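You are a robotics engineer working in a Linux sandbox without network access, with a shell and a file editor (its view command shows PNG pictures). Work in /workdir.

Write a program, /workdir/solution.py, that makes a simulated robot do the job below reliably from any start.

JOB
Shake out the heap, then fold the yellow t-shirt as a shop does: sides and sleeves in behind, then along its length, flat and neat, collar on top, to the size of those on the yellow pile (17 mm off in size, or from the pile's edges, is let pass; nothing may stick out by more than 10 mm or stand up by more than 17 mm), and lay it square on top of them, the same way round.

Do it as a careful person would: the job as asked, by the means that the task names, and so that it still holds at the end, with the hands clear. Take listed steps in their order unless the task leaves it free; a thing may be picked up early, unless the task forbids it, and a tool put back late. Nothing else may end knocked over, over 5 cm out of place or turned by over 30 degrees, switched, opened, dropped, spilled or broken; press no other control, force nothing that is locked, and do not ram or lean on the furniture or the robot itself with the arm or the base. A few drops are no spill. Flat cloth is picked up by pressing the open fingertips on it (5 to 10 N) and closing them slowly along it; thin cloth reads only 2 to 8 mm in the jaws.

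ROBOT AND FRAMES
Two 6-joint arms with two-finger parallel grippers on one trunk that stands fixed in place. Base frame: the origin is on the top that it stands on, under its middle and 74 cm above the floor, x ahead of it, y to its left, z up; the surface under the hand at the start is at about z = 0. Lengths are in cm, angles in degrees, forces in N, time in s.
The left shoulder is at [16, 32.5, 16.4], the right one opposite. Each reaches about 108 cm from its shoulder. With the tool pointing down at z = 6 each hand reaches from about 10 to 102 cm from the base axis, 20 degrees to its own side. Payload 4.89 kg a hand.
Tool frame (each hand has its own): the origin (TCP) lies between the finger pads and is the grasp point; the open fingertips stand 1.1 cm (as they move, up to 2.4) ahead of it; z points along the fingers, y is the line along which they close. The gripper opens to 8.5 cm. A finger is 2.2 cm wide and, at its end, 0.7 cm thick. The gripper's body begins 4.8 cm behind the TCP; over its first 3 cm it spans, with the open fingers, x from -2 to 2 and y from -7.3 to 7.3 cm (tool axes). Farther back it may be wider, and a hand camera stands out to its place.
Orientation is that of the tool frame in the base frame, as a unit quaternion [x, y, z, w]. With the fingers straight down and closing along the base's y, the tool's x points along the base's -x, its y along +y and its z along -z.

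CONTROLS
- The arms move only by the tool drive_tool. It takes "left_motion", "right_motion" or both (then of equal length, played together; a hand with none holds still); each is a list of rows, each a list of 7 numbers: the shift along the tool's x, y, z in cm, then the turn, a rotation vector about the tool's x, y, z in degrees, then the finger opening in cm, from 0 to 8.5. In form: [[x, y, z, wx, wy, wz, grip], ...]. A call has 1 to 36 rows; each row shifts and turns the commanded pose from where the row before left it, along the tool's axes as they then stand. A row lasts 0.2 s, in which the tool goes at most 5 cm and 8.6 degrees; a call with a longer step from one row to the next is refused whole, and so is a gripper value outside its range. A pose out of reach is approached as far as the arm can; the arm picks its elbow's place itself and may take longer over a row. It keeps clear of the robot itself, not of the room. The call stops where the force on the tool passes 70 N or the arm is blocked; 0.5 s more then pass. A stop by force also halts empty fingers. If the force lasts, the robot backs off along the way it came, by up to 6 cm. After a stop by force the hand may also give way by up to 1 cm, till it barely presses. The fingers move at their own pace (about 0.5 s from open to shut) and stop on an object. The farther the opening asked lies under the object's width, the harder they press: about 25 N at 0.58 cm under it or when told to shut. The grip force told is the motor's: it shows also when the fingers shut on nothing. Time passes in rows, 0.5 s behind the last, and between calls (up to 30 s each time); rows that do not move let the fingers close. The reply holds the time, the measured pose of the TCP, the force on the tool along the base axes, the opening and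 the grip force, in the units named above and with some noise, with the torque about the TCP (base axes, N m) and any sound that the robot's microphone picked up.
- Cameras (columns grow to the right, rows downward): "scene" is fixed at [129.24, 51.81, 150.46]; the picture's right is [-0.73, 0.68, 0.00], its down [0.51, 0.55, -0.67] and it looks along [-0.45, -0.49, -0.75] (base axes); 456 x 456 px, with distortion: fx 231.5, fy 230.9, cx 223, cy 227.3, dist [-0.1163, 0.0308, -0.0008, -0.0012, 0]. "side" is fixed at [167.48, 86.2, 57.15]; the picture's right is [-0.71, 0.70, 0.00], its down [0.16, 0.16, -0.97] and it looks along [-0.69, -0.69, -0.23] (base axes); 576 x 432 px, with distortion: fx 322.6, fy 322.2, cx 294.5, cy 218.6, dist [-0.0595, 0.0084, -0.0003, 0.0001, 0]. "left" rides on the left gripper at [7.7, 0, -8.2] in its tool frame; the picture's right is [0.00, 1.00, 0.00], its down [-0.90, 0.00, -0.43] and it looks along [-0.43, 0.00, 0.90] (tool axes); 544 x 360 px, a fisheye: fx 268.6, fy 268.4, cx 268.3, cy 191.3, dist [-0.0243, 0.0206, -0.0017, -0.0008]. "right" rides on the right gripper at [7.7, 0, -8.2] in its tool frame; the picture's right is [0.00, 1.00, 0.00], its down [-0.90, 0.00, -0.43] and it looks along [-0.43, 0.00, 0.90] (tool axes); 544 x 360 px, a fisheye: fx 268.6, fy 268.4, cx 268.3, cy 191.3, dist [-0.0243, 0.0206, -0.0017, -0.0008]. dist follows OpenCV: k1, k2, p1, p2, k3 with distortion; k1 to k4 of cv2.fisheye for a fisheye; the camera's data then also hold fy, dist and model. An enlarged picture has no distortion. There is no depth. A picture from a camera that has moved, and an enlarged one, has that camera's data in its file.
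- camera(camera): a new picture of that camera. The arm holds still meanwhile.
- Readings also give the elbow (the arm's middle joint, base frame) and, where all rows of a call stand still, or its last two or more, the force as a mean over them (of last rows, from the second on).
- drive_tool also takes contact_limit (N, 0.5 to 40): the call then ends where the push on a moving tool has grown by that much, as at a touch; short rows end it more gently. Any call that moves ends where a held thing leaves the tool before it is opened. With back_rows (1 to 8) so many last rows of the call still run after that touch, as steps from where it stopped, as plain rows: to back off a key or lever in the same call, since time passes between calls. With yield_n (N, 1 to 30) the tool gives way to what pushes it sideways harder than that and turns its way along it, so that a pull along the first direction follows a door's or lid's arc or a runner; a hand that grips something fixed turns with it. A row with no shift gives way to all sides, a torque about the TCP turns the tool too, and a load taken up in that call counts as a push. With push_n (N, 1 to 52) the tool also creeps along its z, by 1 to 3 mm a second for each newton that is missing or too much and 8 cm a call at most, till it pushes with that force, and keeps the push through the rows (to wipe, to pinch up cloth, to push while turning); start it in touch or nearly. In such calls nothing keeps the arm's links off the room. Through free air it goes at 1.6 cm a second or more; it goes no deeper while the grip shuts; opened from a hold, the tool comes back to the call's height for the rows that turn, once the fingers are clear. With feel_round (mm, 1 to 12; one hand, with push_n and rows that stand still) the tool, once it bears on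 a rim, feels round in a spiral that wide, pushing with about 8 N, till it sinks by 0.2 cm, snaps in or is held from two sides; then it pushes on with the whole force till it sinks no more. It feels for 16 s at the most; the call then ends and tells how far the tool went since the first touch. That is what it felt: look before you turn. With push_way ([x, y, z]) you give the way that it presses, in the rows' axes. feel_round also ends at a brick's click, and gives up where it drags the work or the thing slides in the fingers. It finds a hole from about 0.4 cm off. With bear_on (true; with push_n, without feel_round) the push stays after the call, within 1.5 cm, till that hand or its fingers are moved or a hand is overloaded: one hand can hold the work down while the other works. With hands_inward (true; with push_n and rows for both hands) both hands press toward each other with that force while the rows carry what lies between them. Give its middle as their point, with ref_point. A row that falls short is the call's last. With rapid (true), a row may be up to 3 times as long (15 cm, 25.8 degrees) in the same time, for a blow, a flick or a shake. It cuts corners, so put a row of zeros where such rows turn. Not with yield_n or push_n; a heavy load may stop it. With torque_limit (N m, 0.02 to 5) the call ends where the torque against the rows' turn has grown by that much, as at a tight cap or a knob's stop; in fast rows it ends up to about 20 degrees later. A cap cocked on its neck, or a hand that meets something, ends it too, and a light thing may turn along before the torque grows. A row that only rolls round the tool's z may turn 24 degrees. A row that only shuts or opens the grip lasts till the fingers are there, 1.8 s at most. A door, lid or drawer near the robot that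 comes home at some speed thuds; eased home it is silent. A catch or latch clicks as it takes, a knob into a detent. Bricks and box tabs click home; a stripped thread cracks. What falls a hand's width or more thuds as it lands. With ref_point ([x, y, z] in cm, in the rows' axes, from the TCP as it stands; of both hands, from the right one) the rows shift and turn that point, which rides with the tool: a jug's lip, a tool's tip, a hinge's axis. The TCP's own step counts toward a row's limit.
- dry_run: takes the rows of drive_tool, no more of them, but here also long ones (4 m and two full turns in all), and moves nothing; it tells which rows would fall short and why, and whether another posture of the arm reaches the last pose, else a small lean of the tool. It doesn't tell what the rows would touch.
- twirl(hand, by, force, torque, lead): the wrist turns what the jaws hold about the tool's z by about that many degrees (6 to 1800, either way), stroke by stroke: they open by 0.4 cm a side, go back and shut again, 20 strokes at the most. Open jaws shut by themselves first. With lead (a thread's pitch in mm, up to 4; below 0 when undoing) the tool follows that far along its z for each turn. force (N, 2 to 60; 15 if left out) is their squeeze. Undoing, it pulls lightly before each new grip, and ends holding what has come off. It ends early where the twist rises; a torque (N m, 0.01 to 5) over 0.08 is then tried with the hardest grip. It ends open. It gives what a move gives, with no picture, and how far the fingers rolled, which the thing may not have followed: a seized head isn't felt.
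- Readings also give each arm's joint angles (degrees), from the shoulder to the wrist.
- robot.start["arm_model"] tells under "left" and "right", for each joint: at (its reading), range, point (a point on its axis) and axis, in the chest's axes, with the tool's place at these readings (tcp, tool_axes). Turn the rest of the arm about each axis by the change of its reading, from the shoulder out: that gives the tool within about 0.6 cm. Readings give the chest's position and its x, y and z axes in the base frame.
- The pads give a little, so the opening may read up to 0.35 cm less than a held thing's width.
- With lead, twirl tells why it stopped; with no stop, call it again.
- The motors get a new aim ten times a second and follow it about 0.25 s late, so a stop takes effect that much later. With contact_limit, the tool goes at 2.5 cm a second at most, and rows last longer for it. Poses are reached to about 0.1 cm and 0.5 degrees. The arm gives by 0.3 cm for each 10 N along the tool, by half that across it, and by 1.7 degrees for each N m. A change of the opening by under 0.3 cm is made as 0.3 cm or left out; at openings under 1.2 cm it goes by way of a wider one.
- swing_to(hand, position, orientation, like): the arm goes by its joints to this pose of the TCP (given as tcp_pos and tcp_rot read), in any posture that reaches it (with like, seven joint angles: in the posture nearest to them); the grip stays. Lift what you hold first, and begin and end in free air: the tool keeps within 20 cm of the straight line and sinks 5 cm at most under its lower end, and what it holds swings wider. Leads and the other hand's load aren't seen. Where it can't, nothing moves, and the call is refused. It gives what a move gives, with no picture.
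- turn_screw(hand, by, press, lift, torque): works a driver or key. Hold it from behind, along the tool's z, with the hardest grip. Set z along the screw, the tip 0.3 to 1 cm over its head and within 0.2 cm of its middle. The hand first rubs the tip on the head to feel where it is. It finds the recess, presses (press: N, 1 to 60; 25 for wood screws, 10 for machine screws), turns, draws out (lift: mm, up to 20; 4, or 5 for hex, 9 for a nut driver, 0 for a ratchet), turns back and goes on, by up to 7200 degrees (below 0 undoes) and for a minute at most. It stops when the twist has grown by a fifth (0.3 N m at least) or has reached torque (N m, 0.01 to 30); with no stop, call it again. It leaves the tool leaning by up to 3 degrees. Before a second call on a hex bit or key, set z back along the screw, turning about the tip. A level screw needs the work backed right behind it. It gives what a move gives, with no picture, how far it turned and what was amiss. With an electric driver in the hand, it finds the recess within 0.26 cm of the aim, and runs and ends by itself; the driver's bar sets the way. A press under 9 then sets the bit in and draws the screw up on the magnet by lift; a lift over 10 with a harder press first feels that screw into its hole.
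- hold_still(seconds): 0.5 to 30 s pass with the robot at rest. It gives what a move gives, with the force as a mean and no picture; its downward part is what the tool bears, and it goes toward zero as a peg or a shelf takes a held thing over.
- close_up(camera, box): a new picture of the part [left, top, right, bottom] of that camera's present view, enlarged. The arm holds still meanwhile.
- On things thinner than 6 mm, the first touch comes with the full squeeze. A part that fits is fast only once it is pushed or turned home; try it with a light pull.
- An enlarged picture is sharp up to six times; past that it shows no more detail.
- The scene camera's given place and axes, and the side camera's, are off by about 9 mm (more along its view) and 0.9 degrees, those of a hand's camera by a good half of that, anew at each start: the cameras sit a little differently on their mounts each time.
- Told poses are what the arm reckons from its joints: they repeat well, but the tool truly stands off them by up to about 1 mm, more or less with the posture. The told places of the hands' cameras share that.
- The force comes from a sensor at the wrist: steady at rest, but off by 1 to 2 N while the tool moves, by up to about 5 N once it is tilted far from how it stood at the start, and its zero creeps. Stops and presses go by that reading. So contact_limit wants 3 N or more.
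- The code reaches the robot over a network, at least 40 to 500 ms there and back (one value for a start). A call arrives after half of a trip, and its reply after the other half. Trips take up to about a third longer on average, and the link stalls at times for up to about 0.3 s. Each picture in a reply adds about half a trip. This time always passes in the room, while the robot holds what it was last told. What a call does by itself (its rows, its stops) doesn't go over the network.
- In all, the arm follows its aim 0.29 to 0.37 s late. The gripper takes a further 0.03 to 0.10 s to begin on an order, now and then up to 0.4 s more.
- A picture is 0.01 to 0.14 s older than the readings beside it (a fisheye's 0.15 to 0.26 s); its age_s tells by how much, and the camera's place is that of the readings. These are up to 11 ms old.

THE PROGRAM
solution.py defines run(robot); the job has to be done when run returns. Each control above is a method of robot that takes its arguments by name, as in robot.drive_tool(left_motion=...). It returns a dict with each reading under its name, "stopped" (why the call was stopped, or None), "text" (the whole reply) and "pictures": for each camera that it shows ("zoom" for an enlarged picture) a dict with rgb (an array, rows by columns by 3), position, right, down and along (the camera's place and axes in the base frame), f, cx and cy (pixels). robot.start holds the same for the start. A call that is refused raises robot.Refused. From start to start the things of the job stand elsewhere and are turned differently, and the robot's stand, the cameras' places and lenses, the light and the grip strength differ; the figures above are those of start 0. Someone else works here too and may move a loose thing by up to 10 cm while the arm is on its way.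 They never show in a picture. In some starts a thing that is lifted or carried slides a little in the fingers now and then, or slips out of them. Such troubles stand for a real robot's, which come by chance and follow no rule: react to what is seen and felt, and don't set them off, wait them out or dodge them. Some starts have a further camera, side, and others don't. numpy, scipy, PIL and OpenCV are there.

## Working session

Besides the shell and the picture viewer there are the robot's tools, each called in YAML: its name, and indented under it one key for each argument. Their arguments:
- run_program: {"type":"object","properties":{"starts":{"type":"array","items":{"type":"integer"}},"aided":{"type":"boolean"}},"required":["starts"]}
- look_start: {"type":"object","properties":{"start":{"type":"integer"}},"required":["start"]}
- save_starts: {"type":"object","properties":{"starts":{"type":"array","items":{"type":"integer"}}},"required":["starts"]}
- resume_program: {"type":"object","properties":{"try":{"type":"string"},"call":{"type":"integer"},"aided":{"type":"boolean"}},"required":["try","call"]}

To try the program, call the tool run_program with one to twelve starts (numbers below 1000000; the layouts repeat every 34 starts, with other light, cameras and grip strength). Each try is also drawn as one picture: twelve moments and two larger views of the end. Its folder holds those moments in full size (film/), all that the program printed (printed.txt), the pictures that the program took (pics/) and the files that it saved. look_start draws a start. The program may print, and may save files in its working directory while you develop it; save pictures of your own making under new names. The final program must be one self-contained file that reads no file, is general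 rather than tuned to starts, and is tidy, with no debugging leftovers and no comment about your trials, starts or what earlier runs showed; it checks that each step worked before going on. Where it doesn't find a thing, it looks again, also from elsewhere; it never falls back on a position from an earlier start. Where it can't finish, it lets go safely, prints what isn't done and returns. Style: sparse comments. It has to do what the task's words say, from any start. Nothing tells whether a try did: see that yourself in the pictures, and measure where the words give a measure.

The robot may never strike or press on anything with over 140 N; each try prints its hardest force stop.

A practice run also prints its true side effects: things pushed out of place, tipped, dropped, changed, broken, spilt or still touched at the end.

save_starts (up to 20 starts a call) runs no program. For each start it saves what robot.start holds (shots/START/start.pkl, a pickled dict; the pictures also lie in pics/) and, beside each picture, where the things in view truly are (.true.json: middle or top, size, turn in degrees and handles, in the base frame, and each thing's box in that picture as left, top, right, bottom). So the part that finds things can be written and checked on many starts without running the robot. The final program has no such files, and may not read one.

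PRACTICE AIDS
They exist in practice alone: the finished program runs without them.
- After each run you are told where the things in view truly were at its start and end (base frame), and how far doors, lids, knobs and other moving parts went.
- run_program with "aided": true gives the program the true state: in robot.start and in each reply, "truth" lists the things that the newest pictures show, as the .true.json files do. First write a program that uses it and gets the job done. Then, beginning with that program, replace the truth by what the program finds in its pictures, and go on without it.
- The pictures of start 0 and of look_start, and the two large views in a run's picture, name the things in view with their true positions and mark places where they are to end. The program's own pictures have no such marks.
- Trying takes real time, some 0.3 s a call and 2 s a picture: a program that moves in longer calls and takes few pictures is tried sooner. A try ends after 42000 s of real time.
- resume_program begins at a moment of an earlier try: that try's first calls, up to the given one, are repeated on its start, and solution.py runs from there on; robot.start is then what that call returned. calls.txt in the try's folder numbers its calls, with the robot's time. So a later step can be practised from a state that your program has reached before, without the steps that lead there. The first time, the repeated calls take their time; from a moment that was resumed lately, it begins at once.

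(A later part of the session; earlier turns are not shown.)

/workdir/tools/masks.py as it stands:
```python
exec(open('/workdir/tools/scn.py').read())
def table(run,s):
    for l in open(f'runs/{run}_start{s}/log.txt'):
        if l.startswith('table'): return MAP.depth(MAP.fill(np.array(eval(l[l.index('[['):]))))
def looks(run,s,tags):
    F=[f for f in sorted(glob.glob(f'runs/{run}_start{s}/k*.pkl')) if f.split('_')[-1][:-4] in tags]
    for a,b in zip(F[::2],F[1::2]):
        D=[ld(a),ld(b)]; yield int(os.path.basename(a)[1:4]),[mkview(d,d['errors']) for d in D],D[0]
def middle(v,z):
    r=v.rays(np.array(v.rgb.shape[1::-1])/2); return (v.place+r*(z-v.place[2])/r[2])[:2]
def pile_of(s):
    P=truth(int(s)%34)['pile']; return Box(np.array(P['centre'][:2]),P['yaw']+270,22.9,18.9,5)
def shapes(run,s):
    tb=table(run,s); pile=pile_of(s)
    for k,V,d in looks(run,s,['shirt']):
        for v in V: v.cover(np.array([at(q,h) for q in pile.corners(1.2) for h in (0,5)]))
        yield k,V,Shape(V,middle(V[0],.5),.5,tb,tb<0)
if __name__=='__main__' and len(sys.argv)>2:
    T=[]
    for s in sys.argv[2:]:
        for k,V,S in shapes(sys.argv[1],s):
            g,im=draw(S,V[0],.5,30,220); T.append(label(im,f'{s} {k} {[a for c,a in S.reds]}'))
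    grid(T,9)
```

```bash
cd /workdir; for s in 0 1 3 13 8; do echo "=== $s"; grep -v "^press\|^moved\|^released\|^pinched\|^stretched\|^shaken" runs/014_start$s/log.txt | cut -c1-260; done
```

```text
=== 0
start 0 ['F', 'hold', 'scoop']
    1 survey [[6.6, 23.7, 0.1], [12.4, 19.3, 0.1], [9.1, 8.0, 0.1], [14.1, 27.8, 0.1]] [16.9, 11.0, 0.5] 0.21 11.1 real=10
    2 survey [[6.6, 23.7, 0.1], [12.4, 19.3, 0.1], [9.1, 8.0, 0.1], [14.1, 27.8, 0.1]] [16.9, 11.0, 0.5] 0.21 11.1 real=13
    3 survey [[6.6, 23.7, 0.1], [12.4, 19.3, 0.1], [9.1, 8.0, 0.1], [14.1, 27.8, 0.1]] [16.9, 11.0, 0.5] 0.21 11.1 real=25
    4 survey [[6.6, 23.7, 0.1], [12.4, 19.3, 0.1], [9.1, 8.0, 0.1], [14.1, 27.8, 0.1]] [16.9, 11.0, 0.5] 0.21 11.1 real=28
    5 survey [[6.6, 23.7, 0.1], [12.4, 19.3, 0.1], [9.1, 8.0, 0.1], [14.1, 27.8, 0.1]] [16.9, 11.0, 0.5] 0.21 11.1 real=42
    6 survey [[6.6, 23.7, 0.1], [12.4, 19.3, 0.1], [9.1, 8.0, 0.1], [14.1, 27.8, 0.1]] [16.9, 11.0, 0.5] 0.21 11.1 real=45
    7 survey [[6.6, 23.7, 0.1], [12.4, 19.3, 0.1], [9.1, 8.0, 0.1], [14.1, 27.8, 0.1]] [16.9, 11.0, 0.5] 0.21 11.1 real=59
    8 survey [[6.6, 23.7, 0.1], [12.4, 19.3, 0.1], [9.1, 8.0, 0.1], [14.1, 27.8, 0.1]] [16.9, 11.0, 0.5] 0.21 11.1 real=62
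calibration 3667 3251 66 0.0008 [-0.15 -0.33 -0.44  0.12 -0.1  -0.07  0.05  0.09 -0.47  0.5   0.04  0.08]
table 236.27707465051316 [[5.0, -61.0], [90.0, 24.0], [34.0, 81.0], [-51.0, -5.0]]
yellow [([33.3, 38.6], np.float64(418.0)), ([12.5, 17.7], np.float64(292.75))] others [([-30.0, -1.0], np.float64(547.5))]
    9 pile [[6.6, 23.7, 0.1], [12.4, 19.3, 0.1], [9.1, 8.0, 0.1], [14.1, 27.8, 0.1]] [16.9, 11.0, 0.5] 0.21 11.1 real=105
    10 pile [[6.6, 23.7, 0.1], [12.4, 19.3, 0.1], [9.1, 8.0, 0.1], [14.1, 27.8, 0.1]] [16.9, 11.0, 0.5] 0.21 11.1 real=119
as_pile 4.370971076190472 0.19929154962301254 0.9243785484964717 (18.4866943359375, 22.27904510498047) [([36.8, 36.3], np.float64(31.4)), ([26.8, 47.0], np.float64(19.0))] 0.0
pile [33.39 38.4 ] [309.81  22.74  18.91   4.97   2.83]
layout {1: np.float64(38.09181534614887), -1: np.float64(24.419630788842447)} {1: [([60.0, 18.0], 30, np.float64(23.2)), ([30.0, 23.0], 90, np.float64(31.1)), ([25.0, 18.0], 90, np.float64(44.4))], -1: [([14.0, 5.0], 180, np.float64(28.1)), ([22.0, -20.0], -12
    11 shirt [[6.6, 23.7, 0.1], [12.4, 19.3, 0.1], [9.1, 8.0, 0.1], [14.1, 27.8, 0.1]] [16.9, 11.0, 0.5] 0.21 11.1 real=420
    12 shirt [[6.6, 23.7, 0.1], [12.4, 19.3, 0.1], [9.1, 8.0, 0.1], [14.1, 27.8, 0.1]] [16.9, 11.0, 0.5] 0.21 11.1 real=435
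shape [12.3 18. ] area 289 cut 0.0 red []
hem tucked 27.5 [-25.2  13.2] 360.7 miss 1.44 top 29.5 reach 16.4 -7.2 armpits [0. 0.] face 1 0.0
plan tips 23.8 (180, 90) lay [38. 12.] 60 1 pinch [[[8.7, 7.7, 2.4, 255.4, 2.5, 9.7, 0.0], [14.8, 28.3, 2.4, 345.4, 33.9, -8.8, 0.0]]]
gap 18.5
    13 shirt [[13.4, -33.5, 0.2], [17.5, -14.1, 0.2], [17.9, -9.6, 2.9], [8.5, -22.4, 0.1]] [14.1, -9.3, 0.1] 0.27 7.1 real=3122
    14 shirt [[13.4, -33.5, 0.2], [17.5, -14.1, 0.2], [17.9, -9.6, 2.9], [8.5, -22.4, 0.1]] [14.1, -9.3, 0.1] 0.27 7.1 real=3135
shape [ 12.1 -16.9] area 389 cut 0.01 red [([9.1, -11.4], np.float64(14.9))]
hem tucked 23.2 [-23.9  -9.3] -12.1 miss 0.78 top 27.6 reach 16.1 -17.1 armpits [0. 0.] face -1 4.822265922465235
plan tips 34.3 (30, 330) lay [11.  3.] 165 -1 pinch [[[16.2, -3.3, 2.4, -67.3, -3.9, 9.2, 0.0], [13.5, -31.6, 1.6, 412.7, 39.4, 51.7, 0.0]]]
gap 48.9
TROUBLE dev budget
=== 1
start 1 ['F', 'scoop', 'hold']
    1 survey [[16.7, 12.3, 0.1], [11.0, 16.8, 0.1], [14.3, 28.0, 0.1], [9.2, 8.3, 0.1]] [6.5, 25.1, 0.5] 0.2 11.1 real=11
    2 survey [[16.7, 12.3, 0.1], [11.0, 16.8, 0.1], [14.3, 28.0, 0.1], [9.2, 8.3, 0.1]] [6.5, 25.1, 0.5] 0.2 11.1 real=13
    3 survey [[16.7, 12.3, 0.1], [11.0, 16.8, 0.1], [14.3, 28.0, 0.1], [9.2, 8.3, 0.1]] [6.5, 25.1, 0.5] 0.2 11.1 real=24
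    4 survey [[16.7, 12.3, 0.1], [11.0, 16.8, 0.1], [14.3, 28.0, 0.1], [9.2, 8.3, 0.1]] [6.5, 25.1, 0.5] 0.2 11.1 real=26
    5 survey [[16.7, 12.3, 0.1], [11.0, 16.8, 0.1], [14.3, 28.0, 0.1], [9.2, 8.3, 0.1]] [6.5, 25.1, 0.5] 0.2 11.1 real=40
    6 survey [[16.7, 12.3, 0.1], [11.0, 16.8, 0.1], [14.3, 28.0, 0.1], [9.2, 8.3, 0.1]] [6.5, 25.1, 0.5] 0.2 11.1 real=43
    7 survey [[16.7, 12.3, 0.1], [11.0, 16.8, 0.1], [14.3, 28.0, 0.1], [9.2, 8.3, 0.1]] [6.5, 25.1, 0.5] 0.2 11.1 real=56
    8 survey [[16.7, 12.3, 0.1], [11.0, 16.8, 0.1], [14.3, 28.0, 0.1], [9.2, 8.3, 0.1]] [6.5, 25.1, 0.5] 0.2 11.1 real=58
calibration 2651 2123 99 0.0008 [ 0.14  0.15 -0.53 -0.15 -0.06 -0.06  0.03  0.03 -0.09  0.04  0.09  0.5 ]
table 221.5437252507262 [[5.0, -60.0], [90.0, 25.0], [34.0, 81.0], [-51.0, -4.0]]
yellow [([42.0, 33.2], np.float64(421.5)), ([11.0, 18.5], np.float64(312.75))] others [([-29.0, 0.0], np.float64(503.5))]
    9 pile [[16.7, 12.3, 0.1], [11.0, 16.8, 0.1], [14.3, 28.0, 0.1], [9.2, 8.3, 0.1]] [6.5, 25.1, 0.5] 0.2 11.1 real=103
    10 pile [[16.7, 12.3, 0.1], [11.0, 16.8, 0.1], [14.3, 28.0, 0.1], [9.2, 8.3, 0.1]] [6.5, 25.1, 0.5] 0.2 11.1 real=116
as_pile 4.096171088516712 0.11407129094004631 0.9187478766027765 (18.51782989501953, 22.526016235351562) [([45.4, 33.5], np.float64(29.4)), ([30.7, 35.3], np.float64(11.3))] 0.0
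pile [41.78 32.94] [345.82  22.81  18.89   4.7    2.84]
layout {1: np.float64(16.25704042358862), -1: np.float64(7.817689772261992)} {1: [([22.0, -20.0], -120, np.float64(18.8)), ([25.0, 18.0], 90, np.float64(34.2)), ([20.0, -22.0], -105, np.float64(34.8)), ([12.0, -28.0], -120, np.float64(35.9))], -1: [([17.0, -20
    11 shirt [[16.7, 12.3, 0.1], [11.0, 16.8, 0.1], [14.3, 28.0, 0.1], [9.2, 8.3, 0.1]] [6.5, 25.1, 0.5] 0.2 11.1 real=419
    12 shirt [[16.7, 12.3, 0.1], [11.0, 16.8, 0.1], [14.3, 28.0, 0.1], [9.2, 8.3, 0.1]] [6.5, 25.1, 0.5] 0.2 11.1 real=434
shape [11.3 18.3] area 290 cut 0.0 red []
hem tucked 27.9 [-25.5   9.6] 7.1 miss 1.38 top 28.6 reach 15.7 -7.8 armpits [0. 0.] face 1 0.0
plan tips 22.6 (180, 90) lay [36. 19.] 75 1 pinch [[[9.6, 7.5, 2.4, 256.2, 2.4, 9.7, 0.0], [15.5, 28.5, 2.4, 346.2, 34.0, -8.3, 0.0]]]
gap 47.4
    13 shirt [[13.0, -4.0, 0.2], [42.4, -12.9, 0.8], [58.4, 14.2, 0.1], [14.4, 25.9, 0.5]] [34.7, 11.5, 0.2] 0.73 2.5 real=1530
    14 shirt [[13.0, -4.0, 0.2], [42.4, -12.9, 0.8], [58.4, 14.2, 0.1], [14.4, 25.9, 0.5]] [34.7, 11.5, 0.2] 0.73 2.5 real=1543
shape [32.1  6.1] area 966 cut 0.0 red [([35.5, 16.9], np.float64(23.3))]
hem tucked 8.4 [39.8 33.6] 253.5 miss 0.15 top 11.8 reach 24.2 -23.9 armpits [19.1 19.5] face -1 2.5395088193474677
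plan hem 41.3 (180, 0) lay [25. 18.] 90 1 pinch [[[14.1, -3.4, 2.4, 163.2, 4.8, -1.4, 0.0], [41.3, -11.6, 2.4, 163.2, 9.6, -2.9, 0.0]]]
gap 31.1
    15 shirt [[9.6, 20.0, 0.6], [39.9, 20.8, 1.3], [46.0, -9.0, 0.1], [5.0, -9.4, 0.8]] [25.3, -21.9, 0.2] 0.91 2.6 real=2022
    16 shirt [[9.6, 20.0, 0.6], [39.9, 20.8, 1.3], [46.0, -9.0, 0.1], [5.0, -9.4, 0.8]] [25.3, -21.9, 0.2] 0.91 2.6 real=2075
shape [25.  -0.5] area 1346 cut 0.0 red []
hem tucked 1.5 [ 25.2 -23.5] 90.9 miss 0.22 top 0.8 reach 20.4 -22.2 armpits [19.  18.6] face 1 0.0
plan hem 45.2 (180, 0) lay [25. 18.] 90 1 pinch [[[10.6, 19.6, 2.5, 180.8, 20.0, 0.3, 0.0], [38.8, 20.0, 2.4, 180.8, 10.0, 0.1, 0.0]]]
gap 30.9
    17 shirt [[8.4, 22.0, 1.3], [37.4, 20.5, 0.9], [44.4, -9.8, 0.1], [7.1, -9.0, 0.7]] [22.9, -21.0, 0.5] 0.91 3.4 real=2723
    18 shirt [[8.4, 22.0, 1.3], [37.4, 20.5, 0.9], [44.4, -9.8, 0.1], [7.1, -9.0, 0.7]] [22.9, -21.0, 0.5] 0.91 3.4 real=2734
shape [23.6 -0.6] area 1348 cut 0.06 red []
    19 shirt [[8.4, 22.0, 1.3], [37.4, 20.5, 0.9], [44.4, -9.8, 0.1], [7.1, -9.0, 0.7]] [22.9, -21.0, 0.5] 0.91 3.4 real=2774
    20 shirt [[8.4, 22.0, 1.3], [37.4, 20.5, 0.9], [44.4, -9.8, 0.1], [7.1, -9.0, 0.7]] [22.9, -21.0, 0.5] 0.91 3.4 real=2785
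shape [23.7 -0. ] area 1343 cut 0.079 red []
hem tucked 1.2 [ 22.5 -23. ] 88.1 miss 0.4 top 1.9 reach 19.3 -22.7 armpits [17.5 19.5] face 1 0.0
plan hem 45.9 (180, 0) lay [25. 18.] 90 1 pinch [[[10.2, 21.2, 2.5, 173.3, 24.8, -2.9, 0.0], [37.0, 18.0, 2.4, 173.3, 9.9, -1.2, 0.0]]]
gap 30.5
TROUBLE dev budget
=== 3
start 3 ['F', 'hold', 'hold']
    1 survey [[16.7, 12.3, 0.1], [11.0, 16.8, 0.1], [14.3, 28.0, 0.1], [9.2, 8.3, 0.1]] [6.5, 25.1, 0.5] 0.2 11.1 real=13
    2 survey [[16.7, 12.3, 0.1], [11.0, 16.8, 0.1], [14.3, 28.0, 0.1], [9.2, 8.3, 0.1]] [6.5, 25.1, 0.5] 0.2 11.1 real=16
    3 survey [[16.7, 12.3, 0.1], [11.0, 16.8, 0.1], [14.3, 28.0, 0.1], [9.2, 8.3, 0.1]] [6.5, 25.1, 0.5] 0.2 11.1 real=28
    4 survey [[16.7, 12.3, 0.1], [11.0, 16.8, 0.1], [14.3, 28.0, 0.1], [9.2, 8.3, 0.1]] [6.5, 25.1, 0.5] 0.2 11.1 real=31
    5 survey [[16.7, 12.3, 0.1], [11.0, 16.8, 0.1], [14.3, 28.0, 0.1], [9.2, 8.3, 0.1]] [6.5, 25.1, 0.5] 0.2 11.1 real=45
    6 survey [[16.7, 12.3, 0.1], [11.0, 16.8, 0.1], [14.3, 28.0, 0.1], [9.2, 8.3, 0.1]] [6.5, 25.1, 0.5] 0.2 11.1 real=48
    7 survey [[16.7, 12.3, 0.1], [11.0, 16.8, 0.1], [14.3, 28.0, 0.1], [9.2, 8.3, 0.1]] [6.5, 25.1, 0.5] 0.2 11.1 real=60
    8 survey [[16.7, 12.3, 0.1], [11.0, 16.8, 0.1], [14.3, 28.0, 0.1], [9.2, 8.3, 0.1]] [6.5, 25.1, 0.5] 0.2 11.1 real=62
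calibration 2981 2517 79 0.0008 [-0.31 -0.47 -0.53 -0.05 -0.28 -0.25  0.38  0.19 -0.16 -0.41  0.01  0.14]
table 175.43262627064354 [[6.0, -60.0], [91.0, 25.0], [34.0, 81.0], [-51.0, -4.0]]
yellow [([34.6, 44.3], np.float64(419.75)), ([11.3, 18.2], np.float64(305.5))] others [([-28.0, -0.0], np.float64(451.25))]
    9 pile [[16.7, 12.3, 0.1], [11.0, 16.8, 0.1], [14.3, 28.0, 0.1], [9.2, 8.3, 0.1]] [6.5, 25.1, 0.5] 0.2 11.1 real=81
    10 pile [[16.7, 12.3, 0.1], [11.0, 16.8, 0.1], [14.3, 28.0, 0.1], [9.2, 8.3, 0.1]] [6.5, 25.1, 0.5] 0.2 11.1 real=96
as_pile 4.466146698221564 0.13613061606884003 0.9253326734431893 (18.416048049926758, 22.13254165649414) [([37.7, 41.6], np.float64(31.2)), ([28.5, 53.0], np.float64(18.2))] 0.0
pile [34.52 43.99] [303.83  22.66  18.78   5.07   2.75]
layout {1: np.float64(43.189284428148156), -1: np.float64(22.902105760671724)} {1: [([30.0, 23.0], 90, np.float64(24.7)), ([49.0, -12.0], -45, np.float64(33.3))], -1: [([30.0, -13.0], -120, np.float64(24.8)), ([22.0, -18.0], -120, np.float64(26.9)), ([17.0, 10
    11 shirt [[16.7, 12.3, 0.1], [11.0, 16.8, 0.1], [14.3, 28.0, 0.1], [9.2, 8.3, 0.1]] [6.5, 25.1, 0.5] 0.2 11.1 real=445
    12 shirt [[16.7, 12.3, 0.1], [11.0, 16.8, 0.1], [14.3, 28.0, 0.1], [9.2, 8.3, 0.1]] [6.5, 25.1, 0.5] 0.2 11.1 real=458
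shape [11.3 17.8] area 286 cut 0.0 red []
hem tucked 27.5 [-25.4  23.7] 357.9 miss 1.39 top 28.4 reach 7.3 -16.6 armpits [0. 0.] face 1 0.0
plan tips 9.5 (240, 60) lay [51. -8.] -45 1 pinch [[[15.1, 28.0, 2.5, 146.6, 20.9, -13.8, 0.0], [13.7, 7.9, 2.5, 146.6, 16.7, -11.0, 0.0]]]
gap 43.5
    13 shirt [[19.1, -6.6, 0.2], [41.8, 14.8, 0.2], [64.8, 3.8, 0.1], [29.9, -22.8, 0.3]] [40.9, 0.0, 0.6] 0.62 3.0 real=1804
    14 shirt [[19.1, -6.6, 0.2], [41.8, 14.8, 0.2], [64.8, 3.8, 0.1], [29.9, -22.8, 0.3]] [40.9, 0.0, 0.6] 0.62 3.0 real=1814
shape [39.7 -3.7] area 856 cut 0.0 red [([48.0, -9.7], np.float64(18.1))]
hem tucked 11.5 [ 61.  -25.5] 135.8 miss 0.25 top 15.0 reach 20.3 -24.6 armpits [26.1 25.2] face 1 -4.201714473626398
plan tips 1.8 (0, 0) lay [58. -3.] -45 1 pinch [[[64.2, 3.1, 2.4, -167.2, 9.7, 2.2, 0.0], [21.2, -6.7, 2.4, 12.8, -9.7, -2.2, 0.0]]]
gap 50.3
    15 shirt [[42.7, -21.3, 1.0], [46.2, 9.2, 1.4], [77.8, 13.8, 1.2], [34.5, 10.8, 0.3]] [59.2, 19.4, 0.2] 0.58 2.7 real=2715
    16 shirt [[42.7, -21.3, 1.0], [46.2, 9.2, 1.4], [77.8, 13.8, 1.2], [34.5, 10.8, 0.3]] [59.2, 19.4, 0.2] 0.58 2.7 real=2727
shape [53.3  4.8] area 821 cut 0.0 red []
hem tucked 17.6 [ 67.4 -21.8] 116.4 miss 0.72 top 11.1 reach 21.2 -26.5 armpits [19.2 34.7] face 1 0.0
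plan tips 2.0 (180, 0) lay [58. -3.] -45 1 pinch [[[76.5, 12.5, 2.4, 44.1, 7.2, 7.0, 0.0], [45.1, -17.9, 2.4, 44.1, -7.2, -7.0, 0.0]]]
gap 47.2
TROUBLE dev budget
=== 13
start 13 ['H', 'scoop', 'sym']
    1 survey [[16.7, 12.3, 0.1], [11.0, 16.8, 0.1], [14.2, 28.0, 0.1], [9.2, 8.3, 0.1]] [6.4, 25.1, 0.5] 0.2 11.1 real=11
    2 survey [[16.7, 12.3, 0.1], [11.0, 16.8, 0.1], [14.2, 28.0, 0.1], [9.2, 8.3, 0.1]] [6.4, 25.1, 0.5] 0.2 11.1 real=14
    3 survey [[16.7, 12.3, 0.1], [11.0, 16.8, 0.1], [14.2, 28.0, 0.1], [9.2, 8.3, 0.1]] [6.4, 25.1, 0.5] 0.2 11.1 real=25
    4 survey [[16.7, 12.3, 0.1], [11.0, 16.8, 0.1], [14.2, 28.0, 0.1], [9.2, 8.3, 0.1]] [6.4, 25.1, 0.5] 0.2 11.1 real=28
    5 survey [[16.7, 12.3, 0.1], [11.0, 16.8, 0.1], [14.2, 28.0, 0.1], [9.2, 8.3, 0.1]] [6.4, 25.1, 0.5] 0.2 11.1 real=41
    6 survey [[16.7, 12.3, 0.1], [11.0, 16.8, 0.1], [14.2, 28.0, 0.1], [9.2, 8.3, 0.1]] [6.4, 25.1, 0.5] 0.2 11.1 real=44
    7 survey [[16.7, 12.3, 0.1], [11.0, 16.8, 0.1], [14.2, 28.0, 0.1], [9.2, 8.3, 0.1]] [6.4, 25.1, 0.5] 0.2 11.1 real=57
    8 survey [[16.7, 12.3, 0.1], [11.0, 16.8, 0.1], [14.2, 28.0, 0.1], [9.2, 8.3, 0.1]] [6.4, 25.1, 0.5] 0.2 11.1 real=60
calibration 3260 2817 67 0.0007 [ 0.21 -0.09  1.18 -0.41  0.31 -0.11  0.29 -0.3   0.29  0.29  0.13 -0.12]
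table 206.10964125565545 [[5.0, -60.0], [90.0, 24.0], [34.0, 81.0], [-51.0, -4.0]]
yellow [([34.8, 37.9], np.float64(408.75)), ([10.9, 18.1], np.float64(321.0))] others [([-29.0, -0.0], np.float64(420.75))]
    9 pile [[16.7, 12.3, 0.1], [11.0, 16.8, 0.1], [14.2, 28.0, 0.1], [9.2, 8.3, 0.1]] [6.4, 25.1, 0.5] 0.2 11.1 real=79
    10 pile [[16.7, 12.3, 0.1], [11.0, 16.8, 0.1], [14.2, 28.0, 0.1], [9.2, 8.3, 0.1]] [6.4, 25.1, 0.5] 0.2 11.1 real=94
as_pile 4.337906591594219 0.12834151089191437 0.9234890386977443 (18.521846771240234, 22.26051902770996) [([37.8, 35.1], np.float64(29.6)), ([28.8, 46.9], np.float64(17.1))] 0.0
pile [34.72 37.69] [301.45  22.69  18.91   4.94   2.8 ]
layout {1: np.float64(6.5129040787957235), -1: np.float64(3.0590982864114604)} {1: [([60.0, 18.0], 30, np.float64(19.6)), ([53.0, 13.0], 30, np.float64(24.3)), ([25.0, 18.0], 90, np.float64(24.6)), ([53.0, 5.0], 0, np.float64(28.2))], -1: [([14.0, 5.0], 180, n
    11 shirt [[16.7, 12.3, 0.1], [11.0, 16.8, 0.1], [14.2, 28.0, 0.1], [9.2, 8.3, 0.1]] [6.4, 25.1, 0.5] 0.2 11.1 real=436
    12 shirt [[16.7, 12.3, 0.1], [11.0, 16.8, 0.1], [14.2, 28.0, 0.1], [9.2, 8.3, 0.1]] [6.4, 25.1, 0.5] 0.2 11.1 real=449
shape [11.2 17.8] area 285 cut 0.0 red []
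hem tucked 28.6 [-26.3  23.9] 344.8 miss 1.53 top 29.8 reach 16.2 -8.4 armpits [0. 0.] face 1 0.0
plan tips 30.4 (180, 90) lay [28. 20.] 90 1 pinch [[[9.3, 7.3, 2.4, 255.4, 2.5, 9.7, 0.0], [15.5, 27.9, 2.4, 345.4, 33.9, -8.8, 0.0]]]
gap 43.5
    13 shirt [[11.4, -11.0, 0.2], [42.4, -12.5, 0.9], [48.9, 18.9, 1.0], [7.5, 20.0, 0.9]] [30.1, 11.1, 0.2] 0.72 3.5 real=1527
    14 shirt [[11.4, -11.0, 0.2], [42.4, -12.5, 0.9], [48.9, 18.9, 1.0], [7.5, 20.0, 0.9]] [30.1, 11.1, 0.2] 0.72 3.5 real=1542
shape [27.9  3.2] area 947 cut 0.0 red [([28.4, 14.4], np.float64(20.3))]
hem tucked 8.4 [28.7 31.9] 267.4 miss 0.14 top 10.1 reach 22.4 -22.0 armpits [17.7 19. ] face -1 2.954802449831737
plan hem 21.5 (0, 0) lay [60. 18.] 30 1 pinch [[[12.5, -10.1, 2.4, -2.8, 5.0, -0.2, 0.0], [40.9, -11.5, 2.4, 177.2, 10.0, -0.5, 0.0]]]
gap 31.5
    15 shirt [[53.3, 32.2, 0.7], [69.8, 7.6, 0.3], [47.7, -14.2, 0.5], [23.0, 19.8, 0.4]] [26.2, -3.2, 0.2] 0.91 3.3 real=1994
    16 shirt [[53.3, 32.2, 0.7], [69.8, 7.6, 0.3], [47.7, -14.2, 0.5], [23.0, 19.8, 0.4]] [26.2, -3.2, 0.2] 0.91 3.3 real=2007
shape [44.4  8.4] area 1361 cut 0.013 red []
hem tucked 1.9 [25.  -3.3] 31.5 miss 0.23 top 0.5 reach 21.5 -22.3 armpits [18.7 19.1] face 1 0.0
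plan hem 20.7 (0, 0) lay [60. 18.] 30 1 pinch [[[54.1, 31.2, 2.4, -59.3, 2.6, -4.3, 0.0], [68.1, 7.5, 2.4, 120.7, 5.1, -8.6, 0.0]]]
gap 33.1
    17 shirt [[52.6, 33.8, 0.9], [37.5, 9.6, 0.2], [24.4, 12.7, 0.1], [24.8, 20.9, 0.5]] [17.9, 4.7, 1.3] 0.39 4.8 real=2577
    18 shirt [[52.6, 33.8, 0.9], [37.5, 9.6, 0.2], [24.4, 12.7, 0.1], [24.8, 20.9, 0.5]] [17.9, 4.7, 1.3] 0.39 4.8 real=2592
shape [31.8 17.6] area 533 cut 0.235 red []
    19 shirt [[52.6, 33.8, 0.9], [37.5, 9.6, 0.2], [24.4, 12.7, 0.1], [24.8, 20.9, 0.5]] [17.9, 4.7, 1.3] 0.39 4.8 real=2610
    20 shirt [[52.6, 33.8, 0.9], [37.5, 9.6, 0.2], [24.4, 12.7, 0.1], [24.8, 20.9, 0.5]] [17.9, 4.7, 1.3] 0.39 4.8 real=2629
shape [31.8 17.6] area 532 cut 0.242 red []
hem tucked 28.0 [11.4 46.5] 320.0 miss 0.89 top 21.8 reach 16.6 -29.9 armpits [ 0.  37.2] face 1 0.0
plan tips 25.4 (150, 270) lay [28. 20.] 90 1 pinch [[[18.0, 4.0, 2.4, 189.6, -9.9, -1.7, 0.0], [51.9, 31.9, 2.5, 489.6, 9.6, -11.6, 0.0]]]
gap 44.9
TROUBLE dev budget
=== 8
start 8 ['F', 'hold', 'scoop']
    1 survey [[16.7, 12.3, 0.1], [11.0, 16.8, 0.1], [14.3, 28.0, 0.1], [9.2, 8.3, 0.1]] [6.5, 25.1, 0.5] 0.2 11.1 real=10
    2 survey [[16.7, 12.3, 0.1], [11.0, 16.8, 0.1], [14.3, 28.0, 0.1], [9.2, 8.3, 0.1]] [6.5, 25.1, 0.5] 0.2 11.1 real=13
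    3 survey [[16.7, 12.3, 0.1], [11.0, 16.8, 0.1], [14.3, 28.0, 0.1], [9.2, 8.3, 0.1]] [6.5, 25.1, 0.5] 0.2 11.1 real=24
    4 survey [[16.7, 12.3, 0.1], [11.0, 16.8, 0.1], [14.3, 28.0, 0.1], [9.2, 8.3, 0.1]] [6.5, 25.1, 0.5] 0.2 11.1 real=26
    5 survey [[16.7, 12.3, 0.1], [11.0, 16.8, 0.1], [14.3, 28.0, 0.1], [9.2, 8.3, 0.1]] [6.5, 25.1, 0.5] 0.2 11.1 real=39
    6 survey [[16.7, 12.3, 0.1], [11.0, 16.8, 0.1], [14.3, 28.0, 0.1], [9.2, 8.3, 0.1]] [6.5, 25.1, 0.5] 0.2 11.1 real=42
    7 survey [[16.7, 12.3, 0.1], [11.0, 16.8, 0.1], [14.3, 28.0, 0.1], [9.2, 8.3, 0.1]] [6.5, 25.1, 0.5] 0.2 11.1 real=53
    8 survey [[16.7, 12.3, 0.1], [11.0, 16.8, 0.1], [14.3, 28.0, 0.1], [9.2, 8.3, 0.1]] [6.5, 25.1, 0.5] 0.2 11.1 real=56
calibration 3358 2877 65 0.0007 [ 0.11  0.17  0.19  0.16 -0.67  0.32  0.01 -0.13 -0.5  -0.26 -0.71  0.22]
table 222.78547982206697 [[6.0, -60.0], [90.0, 25.0], [33.0, 81.0], [-51.0, -4.0]]
yellow [([40.1, 31.2], np.float64(412.0)), ([10.7, 18.4], np.float64(311.75))] others [([-29.0, -0.0], np.float64(506.25))]
    9 pile [[16.7, 12.3, 0.1], [11.0, 16.8, 0.1], [14.3, 28.0, 0.1], [9.2, 8.3, 0.1]] [6.5, 25.1, 0.5] 0.2 11.1 real=72
    10 pile [[16.7, 12.3, 0.1], [11.0, 16.8, 0.1], [14.3, 28.0, 0.1], [9.2, 8.3, 0.1]] [6.5, 25.1, 0.5] 0.2 11.1 real=84
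as_pile 4.3828260488808155 0.09401103761047125 0.9232440257174657 (18.328147888183594, 22.281906127929688) [([43.6, 31.8], np.float64(28.7)), ([28.9, 32.6], np.float64(10.3))] 0.0
pile [39.97 30.99] [349.96  22.59  18.72   4.98   2.89]
layout {1: np.float64(12.671511310854433), -1: np.float64(7.285468123531272)} {1: [], -1: [([17.0, -23.0], -120, np.float64(36.9)), ([25.0, -20.0], -120, np.float64(40.7))]}
    11 shirt [[16.7, 12.3, 0.1], [11.0, 16.8, 0.1], [14.3, 28.0, 0.1], [9.2, 8.3, 0.1]] [6.5, 25.1, 0.5] 0.2 11.1 real=373
    12 shirt [[16.7, 12.3, 0.1], [11.0, 16.8, 0.1], [14.3, 28.0, 0.1], [9.2, 8.3, 0.1]] [6.5, 25.1, 0.5] 0.2 11.1 real=391
shape [11.2 17.9] area 281 cut 0.0 red []
hem tucked 27.3 [-25.5  13.5] 0.2 miss 1.38 top 28.0 reach 15.7 -7.6 armpits [0. 0.] face 1 0.0
plan tips 23.1 (90, 150) lay [33. 16.] 75 -1 pinch [[[15.6, 27.9, 2.2, -14.2, 43.6, -11.0, 0.0], [9.3, 7.5, 2.4, 225.8, 3.5, 3.6, 0.0]]]
gap 44.3
    13 shirt [[11.3, -8.0, 0.2], [42.4, -16.4, 0.7], [55.0, 14.0, 0.8], [12.2, 18.8, 1.3]] [35.0, 12.2, 0.2] 0.75 3.7 real=1473
    14 shirt [[11.3, -8.0, 0.2], [42.4, -16.4, 0.7], [55.0, 14.0, 0.8], [12.2, 18.8, 1.3]] [35.0, 12.2, 0.2] 0.75 3.7 real=1484
shape [30.7  2.3] area 991 cut 0.0 red [([34.3, 13.2], np.float64(28.1))]
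hem tucked 8.5 [37.7 29.7] 255.1 miss 0.3 top 9.6 reach 22.6 -23.6 armpits [16.5 20.5] face -1 2.5994085333483645
plan hem 49.3 (0, 0) lay [ 25. -20.] -120 -1 pinch [[[40.4, -15.1, 2.4, -195.1, 9.7, -2.6, 0.0], [13.3, -7.8, 2.5, -15.1, 19.3, -5.2, 0.0]]]
gap 30.4
    15 shirt [[35.7, -29.3, 2.4], [8.5, -15.6, 1.5], [20.6, 16.0, 1.4], [56.4, -5.4, 2.0]] [41.0, 13.2, 0.2] 0.91 3.8 real=1999
    16 shirt [[35.7, -29.3, 2.4], [8.5, -15.6, 1.5], [20.6, 16.0, 1.4], [56.4, -5.4, 2.0]] [41.0, 13.2, 0.2] 0.91 3.8 real=2010
shape [32.2 -5.3] area 1355 cut 0.0 red []
hem tucked 2.1 [42.8 15. ] 240.9 miss 0.18 top 0.7 reach 23.3 -21.0 armpits [18.  17.7] face 1 0.0
plan tips 13.4 (0, 330) lay [ 37. -16.] -30 1 pinch [[[56.4, -5.5, 2.4, -167.8, 9.8, 2.1, 0.0], [9.7, -15.5, 2.5, 342.2, -19.0, 6.1, 0.0]]]
gap 49.9
    17 shirt [[20.6, -10.0, 0.2], [25.3, -38.5, 1.0], [4.4, -12.1, 0.2], [49.4, 4.7, 1.3]] [23.8, 5.3, 0.3] 0.69 2.3 real=2856
    18 shirt [[20.6, -10.0, 0.2], [25.3, -38.5, 1.0], [4.4, -12.1, 0.2], [49.4, 4.7, 1.3]] [23.8, 5.3, 0.3] 0.69 2.3 real=2870
shape [26.9 -9.7] area 1000 cut 0.0 red []
hem tucked 13.9 [ 47.2 -29.9] 138.2 miss 0.79 top 11.1 reach 21.2 -28.1 armpits [21.5 36.9] face 1 0.0
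plan tips 12.6 (0, 120) lay [33. 16.] 75 1 pinch [[[48.5, 4.5, 2.4, -120.9, 5.1, 8.6, 0.0], [24.5, -35.9, 2.5, 179.1, 20.0, -0.3, 0.0]]]
gap 51.0
TROUBLE dev budget
```

```bash
cd /workdir; cat tools/fin.py; cat tools/seq.py
```

```text
"""fin.py RUN starts: final views with the true pile outline, relief and side snaps"""
import sys; ARGS=sys.argv[1:]; sys.argv=sys.argv[:1]
exec(open('/workdir/tools/masks.py').read())
run=ARGS[0]; T=[]; PX=330
for s in ARGS[1:]:
    P=pile_of(s); row=[]
    for k,V,d in looks(run,s,['final']):
        g=Grid((11.45,0),16.5,33/PX); uv=g.points()[...,:2]
        class GG(Grid):
            def points(self,z=0.0): return np.dstack([P.xy(uv),z+0*uv[...,0]])
        gg=GG((11.45,0),16.5,33/PX); H=relief(V,gg,np.arange(0,12,.2))
        im=cv2.remap(V[0].rgb,V[0].pixels(gg.points(6.5)).astype('f4'),None,1)
        hm=cv2.applyColorMap(np.clip((H-4.5)*255/6,0,255).astype('u1'),cv2.COLORMAP_JET)[...,::-1].copy()
        for I in (im,hm): cv2.polylines(I,[g.cells(P.uv(P.corners())).round().astype('i4')],True,(0,0,255) if I is im else (255,255,255))
        ins=(abs(uv[...,0]-11.45)<9.5)&(abs(uv[...,1])<7.5)
        print(s,k,'relief p10/50/90/99',np.percentile(H[ins],[10,50,90,99]).round(1))
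        row+=[label(im,f'{s} k{k}'),hm]
    for f in sorted(glob.glob(f'runs/{run}_start{s}/k*side-*.pkl')):
        im=ld(f)['pic']['rgb']; row.append(label(cv2.resize(im,(PX,int(PX*im.shape[0]/im.shape[1])))[:PX],f.split('side-')[1][:-4]))
    T+=row+[np.zeros((PX,PX,3),'u1')]*(-len(row)%5)
grid(T,5)
"""seq.py RUN starts... : top views of each look"""
exec(open('/workdir/tools/lib.py').read())
run=sys.argv[1]; tags=os.environ.get('TAGS','shirt,final').split(','); px=int(os.environ.get('PX',250)); rows=[]
for s in sys.argv[2:]:
    F=[f for f in sorted(glob.glob(f'runs/{run}_start{s}/k*.pkl')) if f.split('_')[-1][:-4] in tags]; tiles=[]; last=None
    for f in F:
        d=ld(f); n=int(os.path.basename(f)[1:4]); tag=f.split('_')[-1][:-4]
        if last==(n-1,tag) and not os.environ.get('ALL'): last=None; continue
        last=(n,tag); v=mkview(d,d['errors']); z=7 if tag=='final' else 5 if tag=='pile' else .5; half=18 if z>1 else 31
        r=v.rays(np.array(v.rgb.shape[1::-1])/2); c=v.place+r*(z-v.place[2])/r[2]
        im,seen=v.flat(Grid(c,half,2*half/px),z); im[~seen]//=2
        tiles.append(label(im,f'{s} k{n}'))
    rows.append(tiles[int(os.environ.get('SKIP',0)):])
n=min(max(map(len,rows)),int(os.environ.get('COLS',8))); T=[]
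for r in rows: T+=r+[np.zeros((px,px,3),'u1')]*(-len(r)%n)
grid(T,n)
```

```bash
cd /workdir; export OMP_NUM_THREADS=1; PX=250 COLS=7 TAGS=shirt python tools/seq.py 014 0 1 3 13 8; cp view/g.png view/a14_fail.png; for s in 4 10 7 2 14 29 17; do echo "=== $s"; grep -v "^press\|^moved\|^released\|^stretched\|^shaken\|survey\|^calib\|^table\|^yellow\|^as_pile\|^layout\|^shape\|^side\|^refit" runs/014_start$s/log.txt | grep -v "^    [0-9]*[02468] shirt" | cut -c1-200; done > /tmp/o.txt; wc /tmp/o.txt; grep -n "===\|^hem t\|^plan\|^gap\|TROUBLE\|NOT LIFT\|^strip\|^box" /tmp/o.txt | cut -c1-170
```

```text
  393  6665 41715 /tmp/o.txt
1:=== 4
7:hem tucked 27.2 [-25.6  14.7] 358.3 miss 1.39 top 28.2 reach 15.9 -7.9 armpits [0. 0.] face 1 0.0
8:plan tips 22.9 (240, 150) lay [32. 22.] 90 -1 pinch [[[15.1, 27.7, 2.5, 135.4, 17.8, -17.5, 0.0], [9.3, 7.2, 2.4, 225.4, 3.5, 3.6, 0.0]]]
10:gap 51.6
12:hem tucked 9.6 [31.5 36.8] 270.2 miss 0.26 top 12.1 reach 23.6 -23.4 armpits [19.1 20.1] face -1 2.833595789648858
13:plan hem 24.7 (0, 0) lay [60. 18.] 30 1 pinch [[[17.5, -5.8, 2.4, 0.0, 10.0, 0.0, 0.0], [45.9, -5.8, 2.4, 180.0, 10.0, -0.0, 0.0]]]
15:gap 31.7
17:hem tucked 3.6 [25.6 -4.1] 29.9 miss 0.29 top 0.5 reach 23.4 -18.4 armpits [18.4 17.2] face 1 0.0
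18:plan hem 23.3 (0, 0) lay [60. 18.] 30 1 pinch [[[55.3, 29.3, 2.4, -59.5, -2.5, 4.3, 0.0], [69.3, 5.5, 2.4, 120.5, 5.1, -8.6, 0.0]]]
20:gap 30.1
23:hem tucked 0.3 [23.9 -4.9] 31.0 miss 0.14 top 0.9 reach 19.9 -23.6 armpits [18.  19.1] face 1 0.0
34:strip [24.9 -4.1] 30.6 [17.1 17.7 17.7 17.7 17.8 17.7 17.6 17.7 17.8 17.9 17.9 17.9 18.  18.
40:box [25.9 -3.1] [29.8 21.9 18.7]
54:TROUBLE the folded shirt is out of reach
55:=== 10
61:hem tucked 27.0 [-25.8  15.7] 357.8 miss 1.36 top 28.2 reach 15.8 -8.3 armpits [0. 0.] face 1 0.0
62:plan tips 22.8 (180, 90) lay [38. 19.] 75 1 pinch [[[9.3, 7.6, 2.4, 256.0, 1.2, 4.9, 0.0], [15.5, 28.2, 2.3, 346.0, 38.8, -9.7, 0.0]]]
64:gap 44.2
67:hem tucked 9.6 [40.1 35.3] 254.0 miss 0.17 top 12.8 reach 24.4 -20.8 armpits [21.  19.1] face -1 2.608150993926224
68:plan hem 34.5 (180, 180) lay [17. 18.] 120 1 pinch [[[14.6, -1.9, 2.4, 163.6, 4.8, -1.4, 0.0], [41.9, -9.9, 2.4, 343.6, 9.6, -2.8, 0.0]]]
70:gap 31.0
73:hem tucked 0.1 [ 38.4 -17. ] 121.7 miss 0.1 top 0.5 reach 22.1 -23.2 armpits [18.8 18.4] face 1 0.0
84:strip [ 37.1 -17.8] 121.0 [17.6 17.9 18.1 18.  18.  18.1 18.  18.  18.1 18.2 18.3 18.3 18.5 18.7
90:box [ 36.5 -16.3] [120.9  22.9  19.1]
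104:TROUBLE the folded shirt is out of reach
105:=== 7
111:hem tucked 27.8 [-25.6   9. ] 7.5 miss 1.39 top 28.4 reach 15.7 -7.9 armpits [0. 0.] face 1 0.0
112:plan tips 19.8 (180, 90) lay [32. 20.] 90 1 pinch [[[9.3, 7.3, 2.4, 256.1, 2.4, 9.7, 0.0], [15.3, 28.1, 2.4, 346.1, 34.0, -8.4, 0.0]]]
114:gap 42.0
116:hem tucked 8.0 [32.4 34.1] 270.9 miss 0.31 top 9.8 reach 22.1 -21.9 armpits [17.5 18.6] face -1 2.4942755141800443
117:plan hem 36.6 (180, 180) lay [30. 20.] 90 1 pinch [[[18.9, -8.7, 2.4, 181.2, -10.0, -0.2, 0.0], [47.3, -8.1, 2.4, 361.2, 10.0, 0.2, 0.0]]]
119:gap 30.3
122:hem tucked 0.5 [ 30.7 -19.4] 91.8 miss 0.42 top 0.6 reach 23.7 -23.3 armpits [18.8 18.6] face 1 0.0
135:strip [ 30.3 -19.3] 90.4 [17.8 18.  18.4 18.6 18.8 18.6 18.4 18.4 18.8 19.  19.  19.  18.8 18.8
141:box [ 30. -18.] [89.9 42.8 18.8]
146:box [ 29.8 -18. ] [88.8 22.9 19. ]
160:TROUBLE the folded shirt is out of reach
161:=== 2
167:hem tucked 27.7 [65.8 10.1] 220.7 miss 1.39 top 28.3 reach 7.4 -16.8 armpits [0. 0.] face 1 0.0
168:plan tips 10.6 (180, 0) lay [ 35. -24.] -90 1 pinch [[[40.1, -20.3, 2.5, -58.2, 10.5, -17.0, 0.0], [28.4, -1.3, 2.5, -58.2, -13.2, 21.3, 0.0]]]
170:gap 45.4
172:hem tucked 10.4 [ 33.9 -40.5] 88.0 miss 0.26 top 12.2 reach 23.0 -23.7 armpits [19.2 21.4] face 1 -1.7047959260389338
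173:plan hem 12.5 (0, 0) lay [58. -2.] 0 1 pinch [[[21.6, 2.1, 2.4, -1.2, 0.0, 0.0, 0.0], [49.6, 1.5, 2.4, 178.8, 10.0, -0.2, 0.0]]]
175:gap 29.8
177:hem tucked -0.1 [16.3 -1.7] -1.2 miss 0.31 top 0.6 reach 20.5 -20.0 armpits [17.8 17.9] face 1 0.0
188:strip [16.9 -2.3] -0.9 [16.8 17.  17.2 17.2 16.8 17.  17.  17.2 17.2 17.4 17.6 17.6 17.8 18.
194:box [18.7 -2.3] [-1.6 22.3 18.6]
218:=== 14
224:hem tucked 26.8 [66.5  5.7] 214.3 miss 1.41 top 28.2 reach 8.3 -16.1 armpits [0. 0.] face 1 0.0
225:plan tips 10.7 (180, 0) lay [ 35. -24.] -90 1 pinch [[[40.5, -20.4, 2.5, -58.9, 10.3, -17.1, 0.0], [29.2, -1.6, 2.5, -58.9, -12.9, 21.4, 0.0]]]
227:gap 45.4
229:hem tucked 8.2 [ 36.1 -38.8] 93.3 miss 0.18 top 12.7 reach 24.7 -24.1 armpits [19.1 18.6] face -1 3.572493758712104
230:plan hem 12.5 (180, 0) lay [58. -2.] 0 1 pinch [[[47.8, 4.7, 2.4, 3.2, 10.0, 0.6, 0.0], [19.4, 3.1, 2.4, 3.2, 5.0, 0.3, 0.0]]]
232:gap 31.3
234:hem tucked 1.9 [16.1 -3.3] -1.2 miss 0.36 top 0.4 reach 23.2 -22.0 armpits [18.6 18.5] face 1 0.0
235:plan hem 11.5 (180, 0) lay [58. -2.] 0 1 pinch [[[58.8, 9.7, 2.4, 88.8, 0.2, 10.0, 0.0], [58.2, -17.9, 2.4, 88.8, -0.2, -10.0, 0.0]]]
237:gap 30.1
239:hem tucked 0.1 [16.8 -5.6] 363.3 miss 0.21 top 0.7 reach 20.6 -19.5 armpits [18.3 18.2] face 1 0.0
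250:strip [17.4 -2.2] 357.3 [16.2 17.1 17.3 17.5 17.3 17.3 17.4 17.3 17.5 17.7 17.8 17.8 17.6 17.7
256:box [19.2 -2.3] [357.7  22.7  18. ]
280:=== 29
286:hem tucked 27.8 [67.9 18.6] 225.5 miss 1.36 top 28.1 reach 15.8 -8.1 armpits [0. 0.] face 1 0.0
287:plan tips 4.8 (180, 0) lay [ 46. -21.] -75 1 pinch [[[38.7, -1.9, 2.4, 121.3, -5.2, 8.5, 0.0], [49.9, -20.3, 2.4, 121.3, 5.2, -8.5, 0.0]]]
289:gap 44.7
291:hem tucked 10.4 [ 52.8 -37.4] 105.5 miss 0.15 top 14.5 reach 24.6 -21.5 armpits [22.1 22.1] face -1 2.8438402911448657
292:plan hem 7.0 (0, 0) lay [ 58. -13.] -30 1 pinch [[[54.9, 7.5, 2.4, -164.8, 9.6, 2.6, 0.0], [27.7, 0.1, 2.4, 15.2, -9.6, -2.6, 0.0]]]
294:gap 31.1
296:hem tucked 0.9 [22.   6.9] 331.5 miss 0.09 top 0.6 reach 23.7 -23.5 armpits [19.4 17.9] face 1 0.0
307:strip [22.9  7.4] 331.4 [16.8 17.4 17.8 18.  18.2 18.1 18.  18.  18.2 18.3 18.3 18.4 18.3 18.5
313:box [24.2  6.6] [330.9  23.4  18.7]
322:NOT LIFTED ['F', 'sym', 'scoop']
325:box [23.3  7.7] [330.3  22.3  19. ]
346:=== 17
352:hem tucked 28.0 [ 13.6 -32.4] 41.1 miss 1.38 top 28.4 reach 7.2 -16.8 armpits [0. 0.] face 1 0.0
353:plan tips 4.9 (0, 30) lay [ 46. -21.] -75 1 pinch [[[39.5, -2.0, 2.4, -59.1, -5.1, 8.6, 0.0], [50.5, -20.4, 2.4, 150.9, 8.7, -4.9, 0.0]]]
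355:gap 45.4
357:hem tucked 9.3 [ 48.5 -36.9] 101.7 miss 0.23 top 12.2 reach 23.3 -23.8 armpits [20.4 21.1] face 1 0.0
358:plan hem 6.5 (0, 0) lay [ 58. -10.] -30 1 pinch [[[26.7, 1.7, 2.4, 12.5, -9.8, -2.2, 0.0], [53.7, 7.7, 2.4, 192.5, 9.8, 2.2, 0.0]]]
360:gap 29.6
362:hem tucked -0.0 [22.6  8.2] 331.9 miss 0.23 top 0.6 reach 21.2 -20.1 armpits [17.7 18.1] face 1 0.0
373:strip [22.9  8.1] 331.9 [17.5 17.7 17.8 17.9 17.9 17.7 17.6 17.7 17.7 17.8 17.8 18.  18.1 18.4
379:box [23.6  7.6] [335.4  22.   18.2]
393:TROUBLE the folded shirt is out of reach
```

View /workdir/view/a14_fail.png

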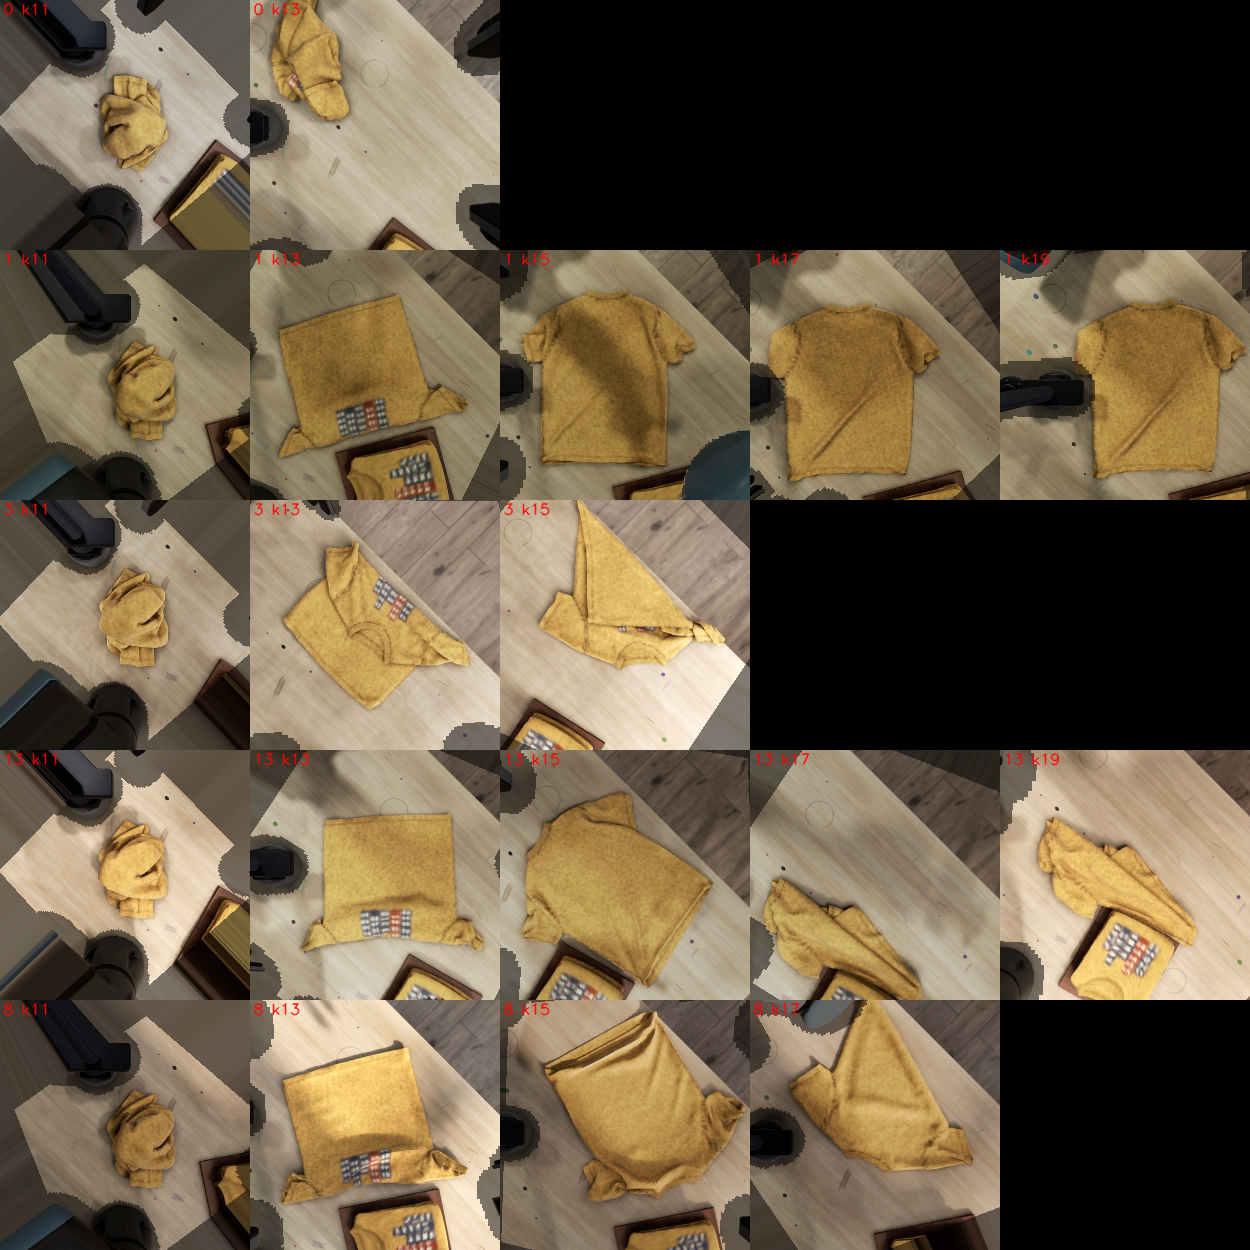

